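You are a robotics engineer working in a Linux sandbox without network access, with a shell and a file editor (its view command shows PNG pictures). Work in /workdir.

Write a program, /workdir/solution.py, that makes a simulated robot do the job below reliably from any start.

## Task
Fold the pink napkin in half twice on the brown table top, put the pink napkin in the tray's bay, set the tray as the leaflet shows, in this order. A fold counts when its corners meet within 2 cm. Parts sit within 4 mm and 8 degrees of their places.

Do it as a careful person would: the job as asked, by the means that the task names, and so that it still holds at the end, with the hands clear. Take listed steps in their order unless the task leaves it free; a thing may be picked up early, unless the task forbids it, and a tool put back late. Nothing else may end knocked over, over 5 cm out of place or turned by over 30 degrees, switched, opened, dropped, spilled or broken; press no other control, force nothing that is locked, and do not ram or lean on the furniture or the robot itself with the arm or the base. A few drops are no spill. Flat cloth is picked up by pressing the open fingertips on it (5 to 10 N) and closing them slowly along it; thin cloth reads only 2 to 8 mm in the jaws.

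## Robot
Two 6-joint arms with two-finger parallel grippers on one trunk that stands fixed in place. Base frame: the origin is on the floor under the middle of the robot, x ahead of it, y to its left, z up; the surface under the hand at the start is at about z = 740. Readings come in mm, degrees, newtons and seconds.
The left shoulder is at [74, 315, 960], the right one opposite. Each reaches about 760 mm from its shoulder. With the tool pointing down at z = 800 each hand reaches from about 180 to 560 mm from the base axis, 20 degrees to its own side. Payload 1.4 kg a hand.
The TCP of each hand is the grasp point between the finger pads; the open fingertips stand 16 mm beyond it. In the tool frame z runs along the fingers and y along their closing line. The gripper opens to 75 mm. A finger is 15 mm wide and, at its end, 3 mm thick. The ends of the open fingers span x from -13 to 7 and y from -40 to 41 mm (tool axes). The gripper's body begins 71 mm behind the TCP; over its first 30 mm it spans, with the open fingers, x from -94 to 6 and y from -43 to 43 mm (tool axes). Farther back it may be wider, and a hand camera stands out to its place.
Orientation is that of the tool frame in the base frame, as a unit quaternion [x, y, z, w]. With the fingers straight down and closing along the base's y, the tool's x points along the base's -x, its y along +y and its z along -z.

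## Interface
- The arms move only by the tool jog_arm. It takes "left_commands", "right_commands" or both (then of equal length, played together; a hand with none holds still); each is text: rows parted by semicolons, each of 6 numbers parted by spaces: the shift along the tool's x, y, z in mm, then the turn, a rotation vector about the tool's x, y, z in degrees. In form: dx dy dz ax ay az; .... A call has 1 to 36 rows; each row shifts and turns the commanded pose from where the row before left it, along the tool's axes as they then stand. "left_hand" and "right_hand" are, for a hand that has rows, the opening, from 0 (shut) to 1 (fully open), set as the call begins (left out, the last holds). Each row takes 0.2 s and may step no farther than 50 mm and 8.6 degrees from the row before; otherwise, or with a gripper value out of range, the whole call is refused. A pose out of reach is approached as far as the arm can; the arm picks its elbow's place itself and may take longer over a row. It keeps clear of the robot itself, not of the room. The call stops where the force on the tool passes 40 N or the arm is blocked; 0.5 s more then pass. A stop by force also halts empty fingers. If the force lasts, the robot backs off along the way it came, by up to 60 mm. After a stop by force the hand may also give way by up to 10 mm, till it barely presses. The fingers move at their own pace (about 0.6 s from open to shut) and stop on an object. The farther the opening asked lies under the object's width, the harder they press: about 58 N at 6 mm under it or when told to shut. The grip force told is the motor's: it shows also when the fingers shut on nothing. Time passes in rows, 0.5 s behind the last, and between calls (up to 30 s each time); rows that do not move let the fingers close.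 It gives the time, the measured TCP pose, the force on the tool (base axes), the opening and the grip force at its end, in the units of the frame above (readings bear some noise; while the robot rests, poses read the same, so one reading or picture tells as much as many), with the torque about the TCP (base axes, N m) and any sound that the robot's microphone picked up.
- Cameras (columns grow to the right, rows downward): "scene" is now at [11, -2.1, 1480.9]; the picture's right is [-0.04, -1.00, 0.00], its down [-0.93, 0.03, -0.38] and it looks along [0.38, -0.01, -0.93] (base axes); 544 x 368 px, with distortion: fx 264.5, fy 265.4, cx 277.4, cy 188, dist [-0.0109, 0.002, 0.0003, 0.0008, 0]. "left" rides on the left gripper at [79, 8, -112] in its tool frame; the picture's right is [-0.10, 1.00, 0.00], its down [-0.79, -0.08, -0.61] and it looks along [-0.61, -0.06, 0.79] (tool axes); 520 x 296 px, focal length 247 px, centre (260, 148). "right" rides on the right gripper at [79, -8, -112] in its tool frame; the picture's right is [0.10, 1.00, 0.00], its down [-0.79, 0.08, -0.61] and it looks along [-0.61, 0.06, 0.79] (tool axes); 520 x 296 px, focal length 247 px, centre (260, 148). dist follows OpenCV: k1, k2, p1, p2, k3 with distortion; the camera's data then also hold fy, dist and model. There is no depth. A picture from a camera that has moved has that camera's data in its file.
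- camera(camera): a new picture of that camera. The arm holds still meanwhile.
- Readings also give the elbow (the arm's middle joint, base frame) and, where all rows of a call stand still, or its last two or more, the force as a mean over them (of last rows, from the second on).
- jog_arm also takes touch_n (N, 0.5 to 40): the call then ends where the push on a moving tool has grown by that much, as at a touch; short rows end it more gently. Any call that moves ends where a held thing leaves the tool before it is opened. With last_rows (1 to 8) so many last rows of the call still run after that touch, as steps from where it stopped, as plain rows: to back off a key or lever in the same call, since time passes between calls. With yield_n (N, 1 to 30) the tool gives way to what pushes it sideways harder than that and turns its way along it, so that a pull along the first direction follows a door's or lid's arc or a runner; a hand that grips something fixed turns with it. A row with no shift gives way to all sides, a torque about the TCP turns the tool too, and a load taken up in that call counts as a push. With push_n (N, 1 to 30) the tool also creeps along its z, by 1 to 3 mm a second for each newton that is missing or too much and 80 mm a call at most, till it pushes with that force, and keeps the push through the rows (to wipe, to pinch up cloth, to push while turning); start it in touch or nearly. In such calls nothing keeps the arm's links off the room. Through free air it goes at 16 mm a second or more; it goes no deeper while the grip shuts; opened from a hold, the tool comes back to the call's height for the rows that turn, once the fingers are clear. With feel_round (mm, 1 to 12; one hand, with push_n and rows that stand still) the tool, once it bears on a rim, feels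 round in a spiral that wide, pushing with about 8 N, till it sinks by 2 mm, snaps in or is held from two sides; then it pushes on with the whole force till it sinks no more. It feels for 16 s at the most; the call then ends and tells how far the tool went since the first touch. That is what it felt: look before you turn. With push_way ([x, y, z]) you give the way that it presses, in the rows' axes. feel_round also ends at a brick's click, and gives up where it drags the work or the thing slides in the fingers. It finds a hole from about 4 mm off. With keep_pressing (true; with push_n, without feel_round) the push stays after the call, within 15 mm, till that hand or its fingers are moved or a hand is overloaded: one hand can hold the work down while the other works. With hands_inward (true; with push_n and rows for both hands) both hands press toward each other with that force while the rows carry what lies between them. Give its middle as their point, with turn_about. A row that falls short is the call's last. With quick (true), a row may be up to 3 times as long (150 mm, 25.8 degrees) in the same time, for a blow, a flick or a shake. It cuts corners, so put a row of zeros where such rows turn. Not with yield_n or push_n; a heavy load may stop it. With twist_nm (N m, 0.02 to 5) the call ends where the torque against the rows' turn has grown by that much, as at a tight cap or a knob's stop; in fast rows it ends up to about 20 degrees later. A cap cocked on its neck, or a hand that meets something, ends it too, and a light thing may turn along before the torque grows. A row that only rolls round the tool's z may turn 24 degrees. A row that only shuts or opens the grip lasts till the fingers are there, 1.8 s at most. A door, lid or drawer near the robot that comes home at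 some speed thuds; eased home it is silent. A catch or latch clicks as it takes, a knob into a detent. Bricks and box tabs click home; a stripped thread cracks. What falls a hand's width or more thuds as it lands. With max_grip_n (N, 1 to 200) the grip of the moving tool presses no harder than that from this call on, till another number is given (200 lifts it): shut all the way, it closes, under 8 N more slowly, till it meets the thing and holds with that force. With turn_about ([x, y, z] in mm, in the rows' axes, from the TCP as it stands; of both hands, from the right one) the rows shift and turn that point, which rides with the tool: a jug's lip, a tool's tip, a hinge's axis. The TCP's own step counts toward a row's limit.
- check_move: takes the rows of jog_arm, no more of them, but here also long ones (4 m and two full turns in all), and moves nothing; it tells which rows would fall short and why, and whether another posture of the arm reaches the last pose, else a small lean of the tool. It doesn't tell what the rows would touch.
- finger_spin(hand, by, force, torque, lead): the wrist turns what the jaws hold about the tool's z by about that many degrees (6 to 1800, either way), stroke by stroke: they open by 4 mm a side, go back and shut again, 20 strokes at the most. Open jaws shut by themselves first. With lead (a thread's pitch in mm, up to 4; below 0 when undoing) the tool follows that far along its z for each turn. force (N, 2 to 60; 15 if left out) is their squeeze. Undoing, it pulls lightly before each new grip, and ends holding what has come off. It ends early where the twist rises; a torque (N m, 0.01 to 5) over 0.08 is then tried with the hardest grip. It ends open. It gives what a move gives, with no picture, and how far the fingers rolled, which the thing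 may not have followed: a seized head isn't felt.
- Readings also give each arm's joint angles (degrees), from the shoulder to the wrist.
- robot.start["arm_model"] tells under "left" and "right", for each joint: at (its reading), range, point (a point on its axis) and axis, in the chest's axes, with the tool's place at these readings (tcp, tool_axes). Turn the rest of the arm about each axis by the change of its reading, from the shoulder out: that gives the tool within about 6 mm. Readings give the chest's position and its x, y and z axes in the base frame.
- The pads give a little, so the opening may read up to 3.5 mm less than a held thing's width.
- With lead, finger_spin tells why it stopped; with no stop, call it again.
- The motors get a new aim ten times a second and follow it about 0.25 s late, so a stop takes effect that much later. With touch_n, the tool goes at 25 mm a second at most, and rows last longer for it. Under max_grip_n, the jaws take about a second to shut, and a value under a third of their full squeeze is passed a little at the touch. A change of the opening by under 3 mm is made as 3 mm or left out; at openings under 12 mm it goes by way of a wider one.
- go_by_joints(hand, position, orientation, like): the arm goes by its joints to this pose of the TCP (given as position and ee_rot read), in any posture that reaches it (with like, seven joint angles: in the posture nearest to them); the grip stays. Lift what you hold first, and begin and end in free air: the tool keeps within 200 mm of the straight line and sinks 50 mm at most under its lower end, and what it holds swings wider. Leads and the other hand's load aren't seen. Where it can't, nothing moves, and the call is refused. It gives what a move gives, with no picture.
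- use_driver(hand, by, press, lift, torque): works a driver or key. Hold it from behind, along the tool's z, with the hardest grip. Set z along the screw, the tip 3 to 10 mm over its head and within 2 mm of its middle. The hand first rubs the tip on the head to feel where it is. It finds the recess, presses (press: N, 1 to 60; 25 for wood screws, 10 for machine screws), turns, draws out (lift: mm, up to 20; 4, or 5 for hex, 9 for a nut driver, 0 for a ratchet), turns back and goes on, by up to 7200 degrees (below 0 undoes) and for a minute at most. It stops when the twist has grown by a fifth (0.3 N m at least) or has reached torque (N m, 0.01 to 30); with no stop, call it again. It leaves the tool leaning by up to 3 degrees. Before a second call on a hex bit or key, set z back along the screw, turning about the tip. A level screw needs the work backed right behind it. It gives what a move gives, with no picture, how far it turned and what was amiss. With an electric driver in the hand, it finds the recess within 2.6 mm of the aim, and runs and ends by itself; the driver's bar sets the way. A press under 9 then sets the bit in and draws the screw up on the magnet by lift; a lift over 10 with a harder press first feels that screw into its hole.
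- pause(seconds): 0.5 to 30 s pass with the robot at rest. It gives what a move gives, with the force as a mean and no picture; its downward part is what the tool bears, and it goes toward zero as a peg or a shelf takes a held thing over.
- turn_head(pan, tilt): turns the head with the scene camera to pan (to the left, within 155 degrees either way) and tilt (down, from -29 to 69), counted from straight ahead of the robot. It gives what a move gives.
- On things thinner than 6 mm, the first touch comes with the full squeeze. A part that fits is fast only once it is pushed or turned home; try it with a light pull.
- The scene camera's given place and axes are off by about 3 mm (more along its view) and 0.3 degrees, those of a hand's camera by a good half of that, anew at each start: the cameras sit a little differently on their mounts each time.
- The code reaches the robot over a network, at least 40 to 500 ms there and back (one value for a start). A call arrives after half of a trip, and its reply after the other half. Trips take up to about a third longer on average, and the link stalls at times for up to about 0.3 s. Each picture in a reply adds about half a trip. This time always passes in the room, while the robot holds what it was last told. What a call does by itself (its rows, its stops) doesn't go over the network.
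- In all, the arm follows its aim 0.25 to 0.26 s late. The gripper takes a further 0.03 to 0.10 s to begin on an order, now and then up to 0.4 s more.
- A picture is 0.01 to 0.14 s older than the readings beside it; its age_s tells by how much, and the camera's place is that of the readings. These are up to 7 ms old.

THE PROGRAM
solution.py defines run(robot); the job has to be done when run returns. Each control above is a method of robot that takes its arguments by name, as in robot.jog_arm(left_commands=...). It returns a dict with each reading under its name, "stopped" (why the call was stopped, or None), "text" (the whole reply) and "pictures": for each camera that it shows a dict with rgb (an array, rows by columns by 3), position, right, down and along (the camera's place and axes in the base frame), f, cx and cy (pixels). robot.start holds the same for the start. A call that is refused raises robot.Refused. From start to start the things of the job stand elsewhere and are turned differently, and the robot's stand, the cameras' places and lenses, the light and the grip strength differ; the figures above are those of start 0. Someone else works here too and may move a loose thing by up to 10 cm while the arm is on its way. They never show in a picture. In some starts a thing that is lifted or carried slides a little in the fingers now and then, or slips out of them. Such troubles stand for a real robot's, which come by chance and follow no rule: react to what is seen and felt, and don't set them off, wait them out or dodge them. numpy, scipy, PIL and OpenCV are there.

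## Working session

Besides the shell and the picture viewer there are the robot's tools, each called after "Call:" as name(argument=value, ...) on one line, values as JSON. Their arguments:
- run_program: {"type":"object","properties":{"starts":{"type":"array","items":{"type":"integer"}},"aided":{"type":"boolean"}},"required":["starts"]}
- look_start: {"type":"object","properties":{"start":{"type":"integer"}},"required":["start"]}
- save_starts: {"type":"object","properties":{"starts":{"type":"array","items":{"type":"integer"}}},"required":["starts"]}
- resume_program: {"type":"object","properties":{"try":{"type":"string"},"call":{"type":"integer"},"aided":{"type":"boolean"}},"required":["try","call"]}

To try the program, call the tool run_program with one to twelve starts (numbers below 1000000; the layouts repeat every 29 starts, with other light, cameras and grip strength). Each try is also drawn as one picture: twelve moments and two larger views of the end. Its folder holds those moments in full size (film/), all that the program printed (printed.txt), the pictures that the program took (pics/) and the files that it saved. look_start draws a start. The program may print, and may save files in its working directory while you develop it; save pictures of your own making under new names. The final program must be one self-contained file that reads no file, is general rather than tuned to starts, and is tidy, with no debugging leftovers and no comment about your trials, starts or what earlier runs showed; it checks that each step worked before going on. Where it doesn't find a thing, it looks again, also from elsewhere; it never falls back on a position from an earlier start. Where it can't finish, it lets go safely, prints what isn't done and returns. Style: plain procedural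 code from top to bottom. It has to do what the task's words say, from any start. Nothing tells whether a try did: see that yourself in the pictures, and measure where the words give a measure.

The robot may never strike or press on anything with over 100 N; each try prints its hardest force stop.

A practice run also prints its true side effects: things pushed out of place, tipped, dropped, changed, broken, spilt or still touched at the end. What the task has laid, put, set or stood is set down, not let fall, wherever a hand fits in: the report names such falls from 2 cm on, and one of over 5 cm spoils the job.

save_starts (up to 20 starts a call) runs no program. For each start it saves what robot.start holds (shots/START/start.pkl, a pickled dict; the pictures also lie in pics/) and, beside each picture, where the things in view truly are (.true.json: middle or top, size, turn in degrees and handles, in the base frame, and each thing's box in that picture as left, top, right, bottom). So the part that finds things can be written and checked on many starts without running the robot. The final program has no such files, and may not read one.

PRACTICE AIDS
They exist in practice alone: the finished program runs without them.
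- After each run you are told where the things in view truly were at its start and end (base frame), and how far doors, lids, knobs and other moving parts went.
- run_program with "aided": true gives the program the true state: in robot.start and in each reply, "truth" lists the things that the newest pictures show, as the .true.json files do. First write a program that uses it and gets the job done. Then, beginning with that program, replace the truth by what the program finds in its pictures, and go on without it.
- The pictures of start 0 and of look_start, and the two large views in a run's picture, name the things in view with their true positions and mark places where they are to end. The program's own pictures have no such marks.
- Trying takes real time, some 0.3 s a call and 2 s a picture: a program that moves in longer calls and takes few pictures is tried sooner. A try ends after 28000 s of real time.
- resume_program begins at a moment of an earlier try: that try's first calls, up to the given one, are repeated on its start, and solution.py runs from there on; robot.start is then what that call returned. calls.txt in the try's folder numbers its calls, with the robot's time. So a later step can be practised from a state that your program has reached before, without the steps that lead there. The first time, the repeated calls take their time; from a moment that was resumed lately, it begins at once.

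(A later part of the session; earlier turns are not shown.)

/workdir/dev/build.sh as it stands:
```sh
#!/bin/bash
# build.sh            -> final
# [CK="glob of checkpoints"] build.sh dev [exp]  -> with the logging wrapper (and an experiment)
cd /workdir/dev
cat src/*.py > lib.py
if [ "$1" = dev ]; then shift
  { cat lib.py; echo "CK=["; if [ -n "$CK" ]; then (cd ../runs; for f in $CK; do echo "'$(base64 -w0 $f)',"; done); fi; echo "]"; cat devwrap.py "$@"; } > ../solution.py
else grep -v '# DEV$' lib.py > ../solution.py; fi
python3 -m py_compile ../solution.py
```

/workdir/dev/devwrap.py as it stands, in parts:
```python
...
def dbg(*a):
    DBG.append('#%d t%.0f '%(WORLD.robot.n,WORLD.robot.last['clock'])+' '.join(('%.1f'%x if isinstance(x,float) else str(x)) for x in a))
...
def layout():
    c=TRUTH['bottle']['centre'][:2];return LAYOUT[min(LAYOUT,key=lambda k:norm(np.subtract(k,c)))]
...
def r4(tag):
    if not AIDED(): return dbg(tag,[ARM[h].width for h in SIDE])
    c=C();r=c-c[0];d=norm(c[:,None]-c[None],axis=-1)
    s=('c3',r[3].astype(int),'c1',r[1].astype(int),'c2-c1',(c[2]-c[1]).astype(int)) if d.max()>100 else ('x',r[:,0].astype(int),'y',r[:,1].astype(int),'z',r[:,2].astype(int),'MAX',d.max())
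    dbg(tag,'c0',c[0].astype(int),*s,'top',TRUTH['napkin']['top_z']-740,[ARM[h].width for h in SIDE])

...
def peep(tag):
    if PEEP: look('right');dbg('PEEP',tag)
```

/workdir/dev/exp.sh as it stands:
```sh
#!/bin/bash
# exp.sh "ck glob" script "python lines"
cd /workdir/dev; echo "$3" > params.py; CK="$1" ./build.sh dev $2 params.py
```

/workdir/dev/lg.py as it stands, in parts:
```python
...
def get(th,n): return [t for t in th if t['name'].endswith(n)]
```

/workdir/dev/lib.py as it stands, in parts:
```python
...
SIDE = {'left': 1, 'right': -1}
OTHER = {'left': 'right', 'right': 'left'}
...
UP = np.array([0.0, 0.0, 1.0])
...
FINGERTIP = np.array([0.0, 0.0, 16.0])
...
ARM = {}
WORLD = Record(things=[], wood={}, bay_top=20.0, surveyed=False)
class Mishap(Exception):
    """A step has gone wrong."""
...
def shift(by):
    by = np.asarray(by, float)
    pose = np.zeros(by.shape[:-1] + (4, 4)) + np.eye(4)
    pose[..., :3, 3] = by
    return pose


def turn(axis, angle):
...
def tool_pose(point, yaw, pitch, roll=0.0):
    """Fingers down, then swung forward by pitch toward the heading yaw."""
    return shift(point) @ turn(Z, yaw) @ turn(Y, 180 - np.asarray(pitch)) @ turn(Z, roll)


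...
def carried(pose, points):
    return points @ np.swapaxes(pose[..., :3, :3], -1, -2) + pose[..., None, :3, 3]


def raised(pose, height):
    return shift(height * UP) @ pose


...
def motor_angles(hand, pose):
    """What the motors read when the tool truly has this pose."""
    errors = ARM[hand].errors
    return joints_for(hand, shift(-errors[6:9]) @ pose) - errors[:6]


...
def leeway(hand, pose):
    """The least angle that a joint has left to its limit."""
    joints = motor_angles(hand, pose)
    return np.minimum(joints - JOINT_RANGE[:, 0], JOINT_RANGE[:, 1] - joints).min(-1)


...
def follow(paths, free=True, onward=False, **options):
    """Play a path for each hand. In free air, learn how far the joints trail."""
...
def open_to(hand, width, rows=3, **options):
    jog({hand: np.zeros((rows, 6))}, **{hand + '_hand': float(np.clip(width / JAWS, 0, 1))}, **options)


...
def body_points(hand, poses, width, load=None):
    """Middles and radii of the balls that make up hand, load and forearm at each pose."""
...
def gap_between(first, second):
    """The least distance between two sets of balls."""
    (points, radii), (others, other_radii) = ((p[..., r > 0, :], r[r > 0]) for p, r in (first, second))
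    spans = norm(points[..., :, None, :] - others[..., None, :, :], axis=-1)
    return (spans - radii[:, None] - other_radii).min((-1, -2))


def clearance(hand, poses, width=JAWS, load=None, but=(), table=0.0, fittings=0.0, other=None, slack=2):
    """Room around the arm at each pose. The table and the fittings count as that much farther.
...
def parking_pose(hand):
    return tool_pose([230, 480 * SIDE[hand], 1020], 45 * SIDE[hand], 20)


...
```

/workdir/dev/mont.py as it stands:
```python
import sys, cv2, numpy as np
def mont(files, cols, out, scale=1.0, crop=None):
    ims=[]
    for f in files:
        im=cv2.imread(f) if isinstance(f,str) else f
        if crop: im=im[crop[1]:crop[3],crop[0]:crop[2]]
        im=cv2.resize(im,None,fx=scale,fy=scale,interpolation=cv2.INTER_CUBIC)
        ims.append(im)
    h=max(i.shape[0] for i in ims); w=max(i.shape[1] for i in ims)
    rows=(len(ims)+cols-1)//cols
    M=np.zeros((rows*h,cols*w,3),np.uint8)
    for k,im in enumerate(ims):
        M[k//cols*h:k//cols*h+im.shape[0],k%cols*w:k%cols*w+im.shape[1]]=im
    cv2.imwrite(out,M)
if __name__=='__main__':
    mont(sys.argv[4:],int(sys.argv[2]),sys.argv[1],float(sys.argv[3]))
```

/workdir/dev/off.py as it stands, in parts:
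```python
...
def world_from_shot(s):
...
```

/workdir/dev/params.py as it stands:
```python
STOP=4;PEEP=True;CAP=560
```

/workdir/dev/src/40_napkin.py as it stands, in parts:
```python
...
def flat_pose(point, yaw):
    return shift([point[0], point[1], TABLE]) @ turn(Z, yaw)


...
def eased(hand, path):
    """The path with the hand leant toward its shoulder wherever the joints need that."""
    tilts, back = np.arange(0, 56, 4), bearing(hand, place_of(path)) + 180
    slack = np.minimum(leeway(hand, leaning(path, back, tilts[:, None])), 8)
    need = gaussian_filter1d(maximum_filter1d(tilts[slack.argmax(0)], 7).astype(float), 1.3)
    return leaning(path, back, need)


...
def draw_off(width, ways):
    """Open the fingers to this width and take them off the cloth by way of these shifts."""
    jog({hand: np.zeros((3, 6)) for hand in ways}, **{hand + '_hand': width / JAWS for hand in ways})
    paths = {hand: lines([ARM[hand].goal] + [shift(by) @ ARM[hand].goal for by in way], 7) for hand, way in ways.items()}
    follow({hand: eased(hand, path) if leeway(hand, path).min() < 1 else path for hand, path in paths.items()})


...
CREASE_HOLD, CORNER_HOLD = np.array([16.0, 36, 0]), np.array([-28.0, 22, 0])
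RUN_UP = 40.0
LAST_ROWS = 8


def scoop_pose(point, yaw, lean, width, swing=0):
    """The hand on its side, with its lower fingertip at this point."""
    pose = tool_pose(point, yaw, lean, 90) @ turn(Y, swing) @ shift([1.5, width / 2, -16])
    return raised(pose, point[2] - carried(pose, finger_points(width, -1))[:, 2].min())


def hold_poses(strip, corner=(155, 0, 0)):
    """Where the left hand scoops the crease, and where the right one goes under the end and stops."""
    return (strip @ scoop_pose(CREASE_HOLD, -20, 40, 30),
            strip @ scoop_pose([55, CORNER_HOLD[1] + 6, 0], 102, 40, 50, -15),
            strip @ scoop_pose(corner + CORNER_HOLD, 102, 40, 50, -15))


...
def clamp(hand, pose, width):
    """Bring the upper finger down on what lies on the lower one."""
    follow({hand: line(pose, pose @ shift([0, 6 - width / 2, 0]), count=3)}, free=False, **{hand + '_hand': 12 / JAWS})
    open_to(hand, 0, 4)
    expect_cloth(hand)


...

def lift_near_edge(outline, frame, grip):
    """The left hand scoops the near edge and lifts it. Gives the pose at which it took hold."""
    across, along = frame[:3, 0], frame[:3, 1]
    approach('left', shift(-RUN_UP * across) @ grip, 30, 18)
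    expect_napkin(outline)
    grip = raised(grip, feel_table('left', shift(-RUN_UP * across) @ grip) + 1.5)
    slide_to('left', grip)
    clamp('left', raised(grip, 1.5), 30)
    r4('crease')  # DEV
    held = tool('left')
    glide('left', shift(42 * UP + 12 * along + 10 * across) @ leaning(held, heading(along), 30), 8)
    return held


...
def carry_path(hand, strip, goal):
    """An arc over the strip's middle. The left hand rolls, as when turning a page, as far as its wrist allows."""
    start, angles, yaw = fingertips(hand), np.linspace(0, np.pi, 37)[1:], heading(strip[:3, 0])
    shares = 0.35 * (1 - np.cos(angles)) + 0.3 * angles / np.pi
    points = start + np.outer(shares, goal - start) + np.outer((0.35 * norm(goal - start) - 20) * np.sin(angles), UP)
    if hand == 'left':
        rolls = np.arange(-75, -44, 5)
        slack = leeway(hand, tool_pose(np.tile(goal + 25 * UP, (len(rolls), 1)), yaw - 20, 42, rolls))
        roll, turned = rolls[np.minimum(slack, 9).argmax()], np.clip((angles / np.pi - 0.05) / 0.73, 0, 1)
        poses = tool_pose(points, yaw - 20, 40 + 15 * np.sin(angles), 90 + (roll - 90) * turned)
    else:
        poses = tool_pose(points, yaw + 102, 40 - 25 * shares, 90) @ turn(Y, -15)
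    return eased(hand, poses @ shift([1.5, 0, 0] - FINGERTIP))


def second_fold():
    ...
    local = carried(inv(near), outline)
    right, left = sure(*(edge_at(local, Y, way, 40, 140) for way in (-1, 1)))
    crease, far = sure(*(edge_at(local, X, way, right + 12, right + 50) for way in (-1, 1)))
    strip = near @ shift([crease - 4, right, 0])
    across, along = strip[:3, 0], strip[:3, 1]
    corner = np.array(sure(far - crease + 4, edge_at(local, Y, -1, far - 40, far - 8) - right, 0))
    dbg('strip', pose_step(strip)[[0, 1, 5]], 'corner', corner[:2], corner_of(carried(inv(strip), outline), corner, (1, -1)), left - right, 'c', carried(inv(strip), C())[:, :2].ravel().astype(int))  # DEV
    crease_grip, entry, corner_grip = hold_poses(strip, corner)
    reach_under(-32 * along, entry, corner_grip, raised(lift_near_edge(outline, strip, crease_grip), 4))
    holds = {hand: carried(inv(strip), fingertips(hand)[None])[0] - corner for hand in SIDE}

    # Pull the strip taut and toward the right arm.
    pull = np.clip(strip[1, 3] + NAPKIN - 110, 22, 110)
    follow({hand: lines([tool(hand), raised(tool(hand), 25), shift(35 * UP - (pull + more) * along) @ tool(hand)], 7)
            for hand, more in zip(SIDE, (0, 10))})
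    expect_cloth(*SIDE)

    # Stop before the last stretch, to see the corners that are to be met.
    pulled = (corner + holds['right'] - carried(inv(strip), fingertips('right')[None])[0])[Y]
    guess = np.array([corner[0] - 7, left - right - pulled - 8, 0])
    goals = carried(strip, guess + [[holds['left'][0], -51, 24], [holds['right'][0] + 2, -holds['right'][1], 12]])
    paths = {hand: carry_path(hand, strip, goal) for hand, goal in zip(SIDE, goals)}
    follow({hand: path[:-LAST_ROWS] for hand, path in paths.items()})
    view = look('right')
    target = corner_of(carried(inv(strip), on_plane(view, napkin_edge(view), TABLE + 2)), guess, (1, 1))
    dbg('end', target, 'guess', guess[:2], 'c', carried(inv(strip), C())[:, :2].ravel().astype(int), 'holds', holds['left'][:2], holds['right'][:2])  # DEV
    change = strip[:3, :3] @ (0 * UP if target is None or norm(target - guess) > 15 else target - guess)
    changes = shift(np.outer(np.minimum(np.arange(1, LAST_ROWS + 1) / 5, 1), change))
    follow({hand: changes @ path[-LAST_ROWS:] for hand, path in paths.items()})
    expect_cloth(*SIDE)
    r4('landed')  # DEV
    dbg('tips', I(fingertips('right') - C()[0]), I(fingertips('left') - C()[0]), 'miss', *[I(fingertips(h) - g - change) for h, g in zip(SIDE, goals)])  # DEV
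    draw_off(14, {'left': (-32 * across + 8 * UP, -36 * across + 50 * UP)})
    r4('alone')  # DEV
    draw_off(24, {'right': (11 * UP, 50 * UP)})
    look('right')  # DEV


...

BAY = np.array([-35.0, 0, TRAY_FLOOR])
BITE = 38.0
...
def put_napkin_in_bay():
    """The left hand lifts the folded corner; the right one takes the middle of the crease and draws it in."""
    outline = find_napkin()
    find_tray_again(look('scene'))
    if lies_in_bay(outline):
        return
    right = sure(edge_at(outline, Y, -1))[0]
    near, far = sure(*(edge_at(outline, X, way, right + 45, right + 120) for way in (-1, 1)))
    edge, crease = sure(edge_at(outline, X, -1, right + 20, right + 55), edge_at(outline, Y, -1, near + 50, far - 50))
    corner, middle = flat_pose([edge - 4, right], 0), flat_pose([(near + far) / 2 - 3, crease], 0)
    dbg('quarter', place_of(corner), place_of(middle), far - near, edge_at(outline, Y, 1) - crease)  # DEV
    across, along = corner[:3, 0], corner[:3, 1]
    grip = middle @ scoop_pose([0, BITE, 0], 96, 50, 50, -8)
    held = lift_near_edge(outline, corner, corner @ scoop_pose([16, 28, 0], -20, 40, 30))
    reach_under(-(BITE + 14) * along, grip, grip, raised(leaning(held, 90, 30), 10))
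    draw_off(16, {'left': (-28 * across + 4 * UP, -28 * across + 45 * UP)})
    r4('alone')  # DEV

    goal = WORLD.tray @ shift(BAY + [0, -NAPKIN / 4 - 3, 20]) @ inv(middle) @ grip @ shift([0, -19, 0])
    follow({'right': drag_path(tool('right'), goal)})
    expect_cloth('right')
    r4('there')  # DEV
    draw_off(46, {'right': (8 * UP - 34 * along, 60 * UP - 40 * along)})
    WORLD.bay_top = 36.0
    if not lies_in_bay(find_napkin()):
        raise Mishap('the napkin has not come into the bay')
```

View /tmp/m.png

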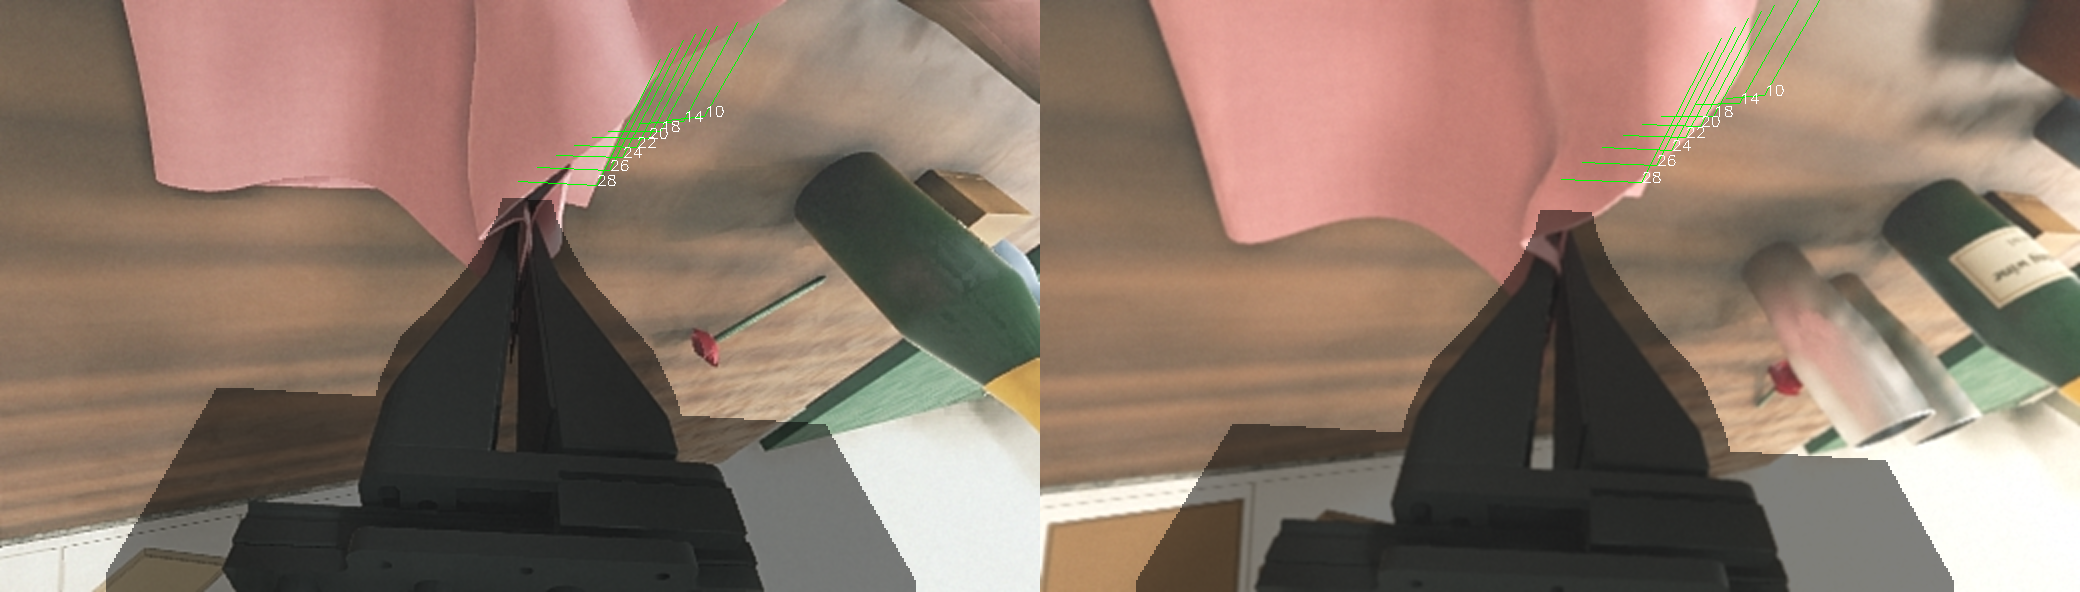

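```bash
cd /workdir/dev; cp -r src src_075; python3 - <<'E'
p='src/40_napkin.py';s=open(p).read()
def rep(a,b):
    global s
    assert s.count(a)==1,a
    s=s.replace(a,b)
rep("LAST_ROWS = 8\n","LAST_ROWS = 10\nPAGE = (12, -45)\nLEFT_FIRST = True\n")
rep("scoop_pose(CREASE_HOLD, -20, 40, 30)","scoop_pose(CREASE_HOLD, -20, 40, 40)")
rep("def lift_near_edge(outline, frame, grip):","def lift_near_edge(outline, frame, grip, width):")
rep("@ grip, 30, 18)","@ grip, width, 18)")
rep("clamp('left', raised(grip, 1.5), 30)","clamp('left', raised(grip, 1.5), width)")
rep("lift_near_edge(outline, strip, crease_grip), 4))","lift_near_edge(outline, strip, crease_grip, 40), 4))\n    if ARM['right'].width < 1.75:\n        raise Mishap('the fingers have only one layer')")
rep("corner @ scoop_pose([16, 28, 0], -20, 40, 30))","corner @ scoop_pose([18, 38, 0], -30, 42, 50), 50)")
rep("""        rolls = np.arange(-75, -44, 5)
        slack = leeway(hand, tool_pose(np.tile(goal + 25 * UP, (len(rolls), 1)), yaw - 20, 42, rolls))
        roll, turned = rolls[np.minimum(slack, 9).argmax()], np.clip((angles / np.pi - 0.05) / 0.73, 0, 1)
        poses = tool_pose(points, yaw - 20, 40 + 15 * np.sin(angles), 90 + (roll - 90) * turned)
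""","""        rolls = PAGE[1] + np.arange(0, 25, 5)
        slack = leeway(hand, tool_pose(np.tile(goal + 25 * UP, (len(rolls), 1)), yaw + PAGE[0], 42, rolls))
        roll, turned = rolls[np.minimum(slack, 9).argmax()], np.clip((angles / np.pi - 0.05) / 0.73, 0, 1)
        poses = tool_pose(points, yaw - 20 + (PAGE[0] + 20) * turned, 40 + 15 * np.sin(angles), 90 + (roll - 90) * turned)
""")
rep("""    follow({hand: path[:-LAST_ROWS] for hand, path in paths.items()})
""","""    follow({hand: path[:14] for hand, path in paths.items()})  # DEV
    peep('mid')  # DEV
    follow({hand: path[14:-LAST_ROWS] for hand, path in paths.items()})
""")
rep("norm(target - guess) > 15","norm(target - guess) > 20")
rep("""    draw_off(14, {'left': (-32 * across + 8 * UP, -36 * across + 50 * UP)})
    r4('alone')  # DEV
    draw_off(24, {'right': (11 * UP, 50 * UP)})
""","""    peep('landed')  # DEV
    if LEFT_FIRST:
        draw_off(14, {'left': (-32 * across + 8 * UP, -36 * across + 50 * UP)})
        r4('alone')  # DEV
    draw_off(20, {'right': (30 * along + 4 * UP, 36 * along + 50 * UP)})
    if not LEFT_FIRST:
        r4('alone')  # DEV
        draw_off(14, {'left': (-32 * across + 8 * UP, -36 * across + 50 * UP)})
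""")
rep("BAY = np.array([-35.0","BAY = np.array([-42.0")
open(p,'w').write(s)
E
./build.sh; cat > t77.py <<'E'
from off import *
world_from_shot(2);WORLD.things=[];WORLD.tray=shift([350,-420,740.]);WORLD.leaflet=shift([700,0,740.])
for page in ((-20,-75),(12,-45),(0,-65)):
  L.PAGE=page
  for y0 in (-270,-215):
    strip=flat_pose([368,y0],0);cg,e,kg=hold_poses(strip,np.array([156,0,0.]))
    for h,g in zip(SIDE,(cg@shift([0,-20,0]),kg@shift([0,-25,0]))): ARM[h].joints=motor_angles(h,raised(g,35))
    goals=carried(strip,np.array([149,316,0])+np.array([[-132,-51,24],[-26,-29,12]]))
    P={h:L.carry_path(h,strip,g) for h,g in zip(SIDE,goals)}
    apart=gap_between(*(body_points(h,P[h],4) for h in SIDE))
    print(page,y0,apart[::4].round(),[int(leeway(h,P[h]).min()) for h in SIDE],[int(clearance(h,P[h],4,table=20,other=parking_pose(OTHER[h])).min()) for h in SIDE],'comb',int(leeway('right',shift([0,36,50])@P['right'][-1])),'pitchR',np.degrees(np.arccos(-P['right'][-1][2,2])).round())
E
python3 t77.py
cat > v1.py <<'E'
_sf=second_fold
def second_fold():
    global PAGE,LEFT_FIRST
    k={2:0,4:1,12:2,19:1,21:0,24:2}.get(layout(),0);k=(k+int(TRUTH['napkin']['own_corners'][0][0]*10+ARM['left'].errors[0]*1000))%3
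    PAGE,LEFT_FIRST=[((12,-45),True),((12,-45),False),((0,-65),False)][k];dbg('VAR','ACE'[k])
    _sf()
E
./exp.sh "" v1.py "STOP=4;PEEP=True;CAP=500"; python3 -c "
print([29*k+l for k in (11,12) for l in (2,4,12,19,21,24)])"
```

```text
(-20, -75) -270 [39. 30. 33. 27. 25. 35. 36. 24. 10.] [10, 41] [38, 27] comb 25 pitchR 21.0
(-20, -75) -215 [39. 30. 33. 27. 25. 35. 36. 24. 10.] [28, 21] [39, 28] comb -8 pitchR 21.0
(12, -45) -270 [ 39.  27.  24.  15.   1.   3.   6.   1. -11.] [10, 41] [38, 27] comb 25 pitchR 21.0
(12, -45) -215 [ 39.  27.  24.  15.   1.   3.   6.   1. -11.] [17, 21] [38, 28] comb -8 pitchR 21.0
(0, -65) -270 [39. 28. 27. 19. 12. 22. 23. 13. -0.] [8, 41] [38, 27] comb 25 pitchR 21.0
(0, -65) -215 [39. 28. 27. 19. 12. 22. 23. 13. -0.] [14, 21] [39, 28] comb -8 pitchR 21.0
[321, 323, 331, 338, 340, 343, 350, 352, 360, 367, 369, 372]
```

```bash
cd /workdir/dev; cat > t78.py <<'E'
from off import *
world_from_shot(2);WORLD.things=[];WORLD.tray=shift([350,-420,740.]);WORLD.leaflet=shift([700,0,740.])
strip=flat_pose([368,-240],0);goals=carried(strip,np.array([149,316,0])+np.array([[-132,-51,24],[-26,-29,12]]))
def tip(p): return p@shift([1.5,0,0]-FINGERTIP)
for swing in (-15,-8,0):
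 R=tip(tool_pose(goals[1],102,15,90)@turn(Y,swing));b=body_points('right',R,4)
 print('swing',swing,'leeway',leeway('right',R).round(),'axis',R[:3,2].round(2))
 for pitch in (40,46,52):
  o=[]
  for yaw,roll in ((-20,-75),(0,-65),(12,-45),(12,-55)):
    P=tip(tool_pose(goals[0],yaw,pitch,roll));a=body_points('left',P,4)
    d=norm(a[0][:,None]-b[0],axis=-1)-a[1][:,None]-b[1];d[a[1]==0]=99;d[:,b[1]==0]=99;i,j=np.unravel_index(d.argmin(),d.shape)
    o.append('%d (%s|%s) c%d l%d'%(d.min(),','.join('%d'%v for v in carried(inv(P),a[0])[i]),','.join('%d'%v for v in carried(inv(R),b[0])[j]),clearance('left',P[None],4,table=20,other=parking_pose('right'))[0],leeway('left',P)))
  print('  pitch',pitch,*o)
E
python3 t78.py
```

```text
swing -15 leeway 32.0 axis [ 0.2  0.3 -0.9]
  pitch 40 1 (-8,-31,-76|98,20,-120) c39 l27 -9 (-8,-32,-76|98,20,-120) c39 l13 -16 (-31,-31,-76|98,20,-120) c38 l18 -10 (-7,-31,-76|98,20,-120) c38 l8
  pitch 46 9 (-8,-32,-76|98,20,-120) c39 l28 0 (-8,-32,-76|98,20,-120) c38 l14 -10 (-32,-32,-76|98,20,-120) c37 l18 -5 (-32,-32,-76|98,20,-120) c37 l7
  pitch 52 18 (-8,-32,-75|98,20,-120) c25 l28 10 (-7,-31,-76|98,20,-120) c32 l15 -1 (-32,-32,-76|98,20,-120) c37 l18 2 (-32,-32,-76|98,20,-120) c37 l8
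swing -8 leeway 3.0 axis [ 0.1  0.3 -1. ]
  pitch 40 14 (-8,-31,-76|94,19,-113) c39 l27 9 (-8,-32,-76|98,19,-119) c39 l13 -2 (-31,-31,-76|98,19,-119) c38 l18 2 (-31,-31,-76|98,19,-119) c38 l8
  pitch 46 24 (-8,-32,-76|94,19,-113) c39 l28 19 (-31,-31,-76|98,19,-119) c38 l14 6 (-56,-32,-75|98,19,-119) c37 l18 10 (-32,-32,-76|98,19,-119) c37 l7
  pitch 52 34 (-8,-32,-75|98,19,-119) c25 l28 28 (-32,-31,-76|98,19,-119) c32 l15 13 (-56,-32,-76|98,19,-119) c37 l18 20 (-32,-32,-76|98,19,-119) c37 l8
swing 0 leeway -8.0 axis [-0.1  0.2 -1. ]
  pitch 40 34 (-8,-31,-76|94,20,-114) c39 l27 29 (-32,-32,-76|94,20,-114) c39 l13 15 (-55,-31,-76|94,20,-114) c38 l18 23 (-31,-31,-76|94,20,-114) c38 l8
  pitch 46 44 (-32,-32,-76|94,20,-114) c39 l28 38 (-31,-31,-76|94,20,-114) c38 l14 23 (-56,-32,-75|98,20,-120) c37 l18 33 (-32,-32,-76|94,20,-114) c37 l7
  pitch 52 54 (-32,-32,-75|94,20,-114) c25 l28 48 (-32,-31,-76|94,20,-114) c32 l15 32 (-56,-32,-76|98,20,-120) c37 l18 41 (-56,-32,-75|98,20,-120) c37 l8
```

```bash
cd /workdir/dev; python3 - <<'E'
p='src/40_napkin.py';s=open(p).read()
def rep(a,b):
    global s
    assert s.count(a)==1,a
    s=s.replace(a,b)
rep("PAGE = (12, -45)\nLEFT_FIRST = True\n","PAGE = (8, -55, 53)\nLEFT_GOAL = (0, -51, 24)\n")
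rep("yaw + PAGE[0], 42, rolls)","yaw + PAGE[0], PAGE[2], rolls)")
rep("40 + 15 * np.sin(angles), 90 + (roll - 90) * turned)","40 + (PAGE[2] - 40) * np.minimum(2 * turned, 1), 90 + (roll - 90) * turned)")
rep("[holds['left'][0], -51, 24]","holds['left'] * [1, 0, 0] + LEFT_GOAL")
rep("""    if LEFT_FIRST:
        draw_off(14, {'left': (-32 * across + 8 * UP, -36 * across + 50 * UP)})
        r4('alone')  # DEV
    draw_off(20, {'right': (30 * along + 4 * UP, 36 * along + 50 * UP)})
    if not LEFT_FIRST:
        r4('alone')  # DEV
        draw_off(14, {'left': (-32 * across + 8 * UP, -36 * across + 50 * UP)})
""","""    let_ends_go(across, along)
""")
rep("def second_fold():","""def let_ends_go(across, along):
    draw_off(14, {'left': (-32 * across + 8 * UP, -36 * across + 50 * UP)})
    r4('alone')  # DEV
    draw_off(20, {'right': (30 * along + 4 * UP, 36 * along + 50 * UP)})


def second_fold():""")
rep("guess + [holds['left'] * [1, 0, 0] + LEFT_GOAL, [holds['right'][0] + 2, -holds['right'][1], 12]])","guess + np.array([holds['left'] * [1, 0, 0] + LEFT_GOAL, [holds['right'][0] + 2, -holds['right'][1], 12]]))")
open(p,'w').write(s)
E
./build.sh; cat > v1.py <<'E'
_sf=second_fold;_le=let_ends_go
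def n1(across,along):
    draw_off(18,{'left':(50*along+6*UP,58*along-22*across+45*UP),'right':(30*along+4*UP,36*along+50*UP)})
def n3(across,along):
    open_to('left',14);g=ARM['left'].goal;t=shift([1.5,0,0]-FINGERTIP)
    P=np.array([shift(k/18*(10*along+8*UP))@g@inv(t)@turn(Z,-k*7.5)@t for k in range(1,19)])
    follow({'left':eased('left',P)});r4('rolled');peep('rolled')
    _le(across,along)
def second_fold():
    global PAGE,LEFT_GOAL,let_ends_go
    k=VARS.get((layout(),int(abs(ARM['left'].errors[0])*1000)%2),0)
    PAGE,LEFT_GOAL,let_ends_go=[((8,-55,53),(0,-51,24),_le),((-20,70,45),(3,-58,16),n1),((-20,70,45),(3,-58,16),n3)][k];dbg('VAR',['A','N1','N3'][k])
    _sf()
VARS={(l,b):k for l,k in {2:0,4:1,12:2,19:1,21:0,24:2}.items() for b in (0,1)}
E
sed -i 's/for page in .*/for page in ((8,-55,53),(-20,70,45)):/' t77.py; python3 t77.py; ./exp.sh "" v1.py "STOP=4;PEEP=True;CAP=480"
```

```text
(8, -55, 53) -270 [42. 26. 20. 13.  2. 11. 16. 14.  8.] [8, 41] [37, 27] comb 25 pitchR 21.0
(8, -55, 53) -215 [37. 22. 20. 13.  2. 11. 16. 14.  8.] [14, 21] [34, 28] comb -8 pitchR 21.0
(-20, 70, 45) -270 [42. 36. 29. 24. 18. 12.  4. -1. -1.] [21, 41] [38, 27] comb 25 pitchR 21.0
(-20, 70, 45) -215 [37. 34. 29. 24. 18. 12.  4. -1. -1.] [38, 21] [38, 28] comb -8 pitchR 21.0
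```

```bash
cd /workdir/dev; sed -i 's/(-20,70,45)/(-22,72,52)/g' v1.py t77.py; python3 t77.py | tail -2; ./exp.sh "" v1.py "STOP=4;PEEP=True;CAP=480"
```

```text
(-22, 72, 52) -270 [42. 39. 37. 37. 33. 27. 19. 13. 12.] [21, 41] [22, 27] comb 25 pitchR 21.0
(-22, 72, 52) -215 [37. 37. 37. 37. 33. 27. 19. 13. 12.] [33, 21] [21, 28] comb -8 pitchR 21.0
```

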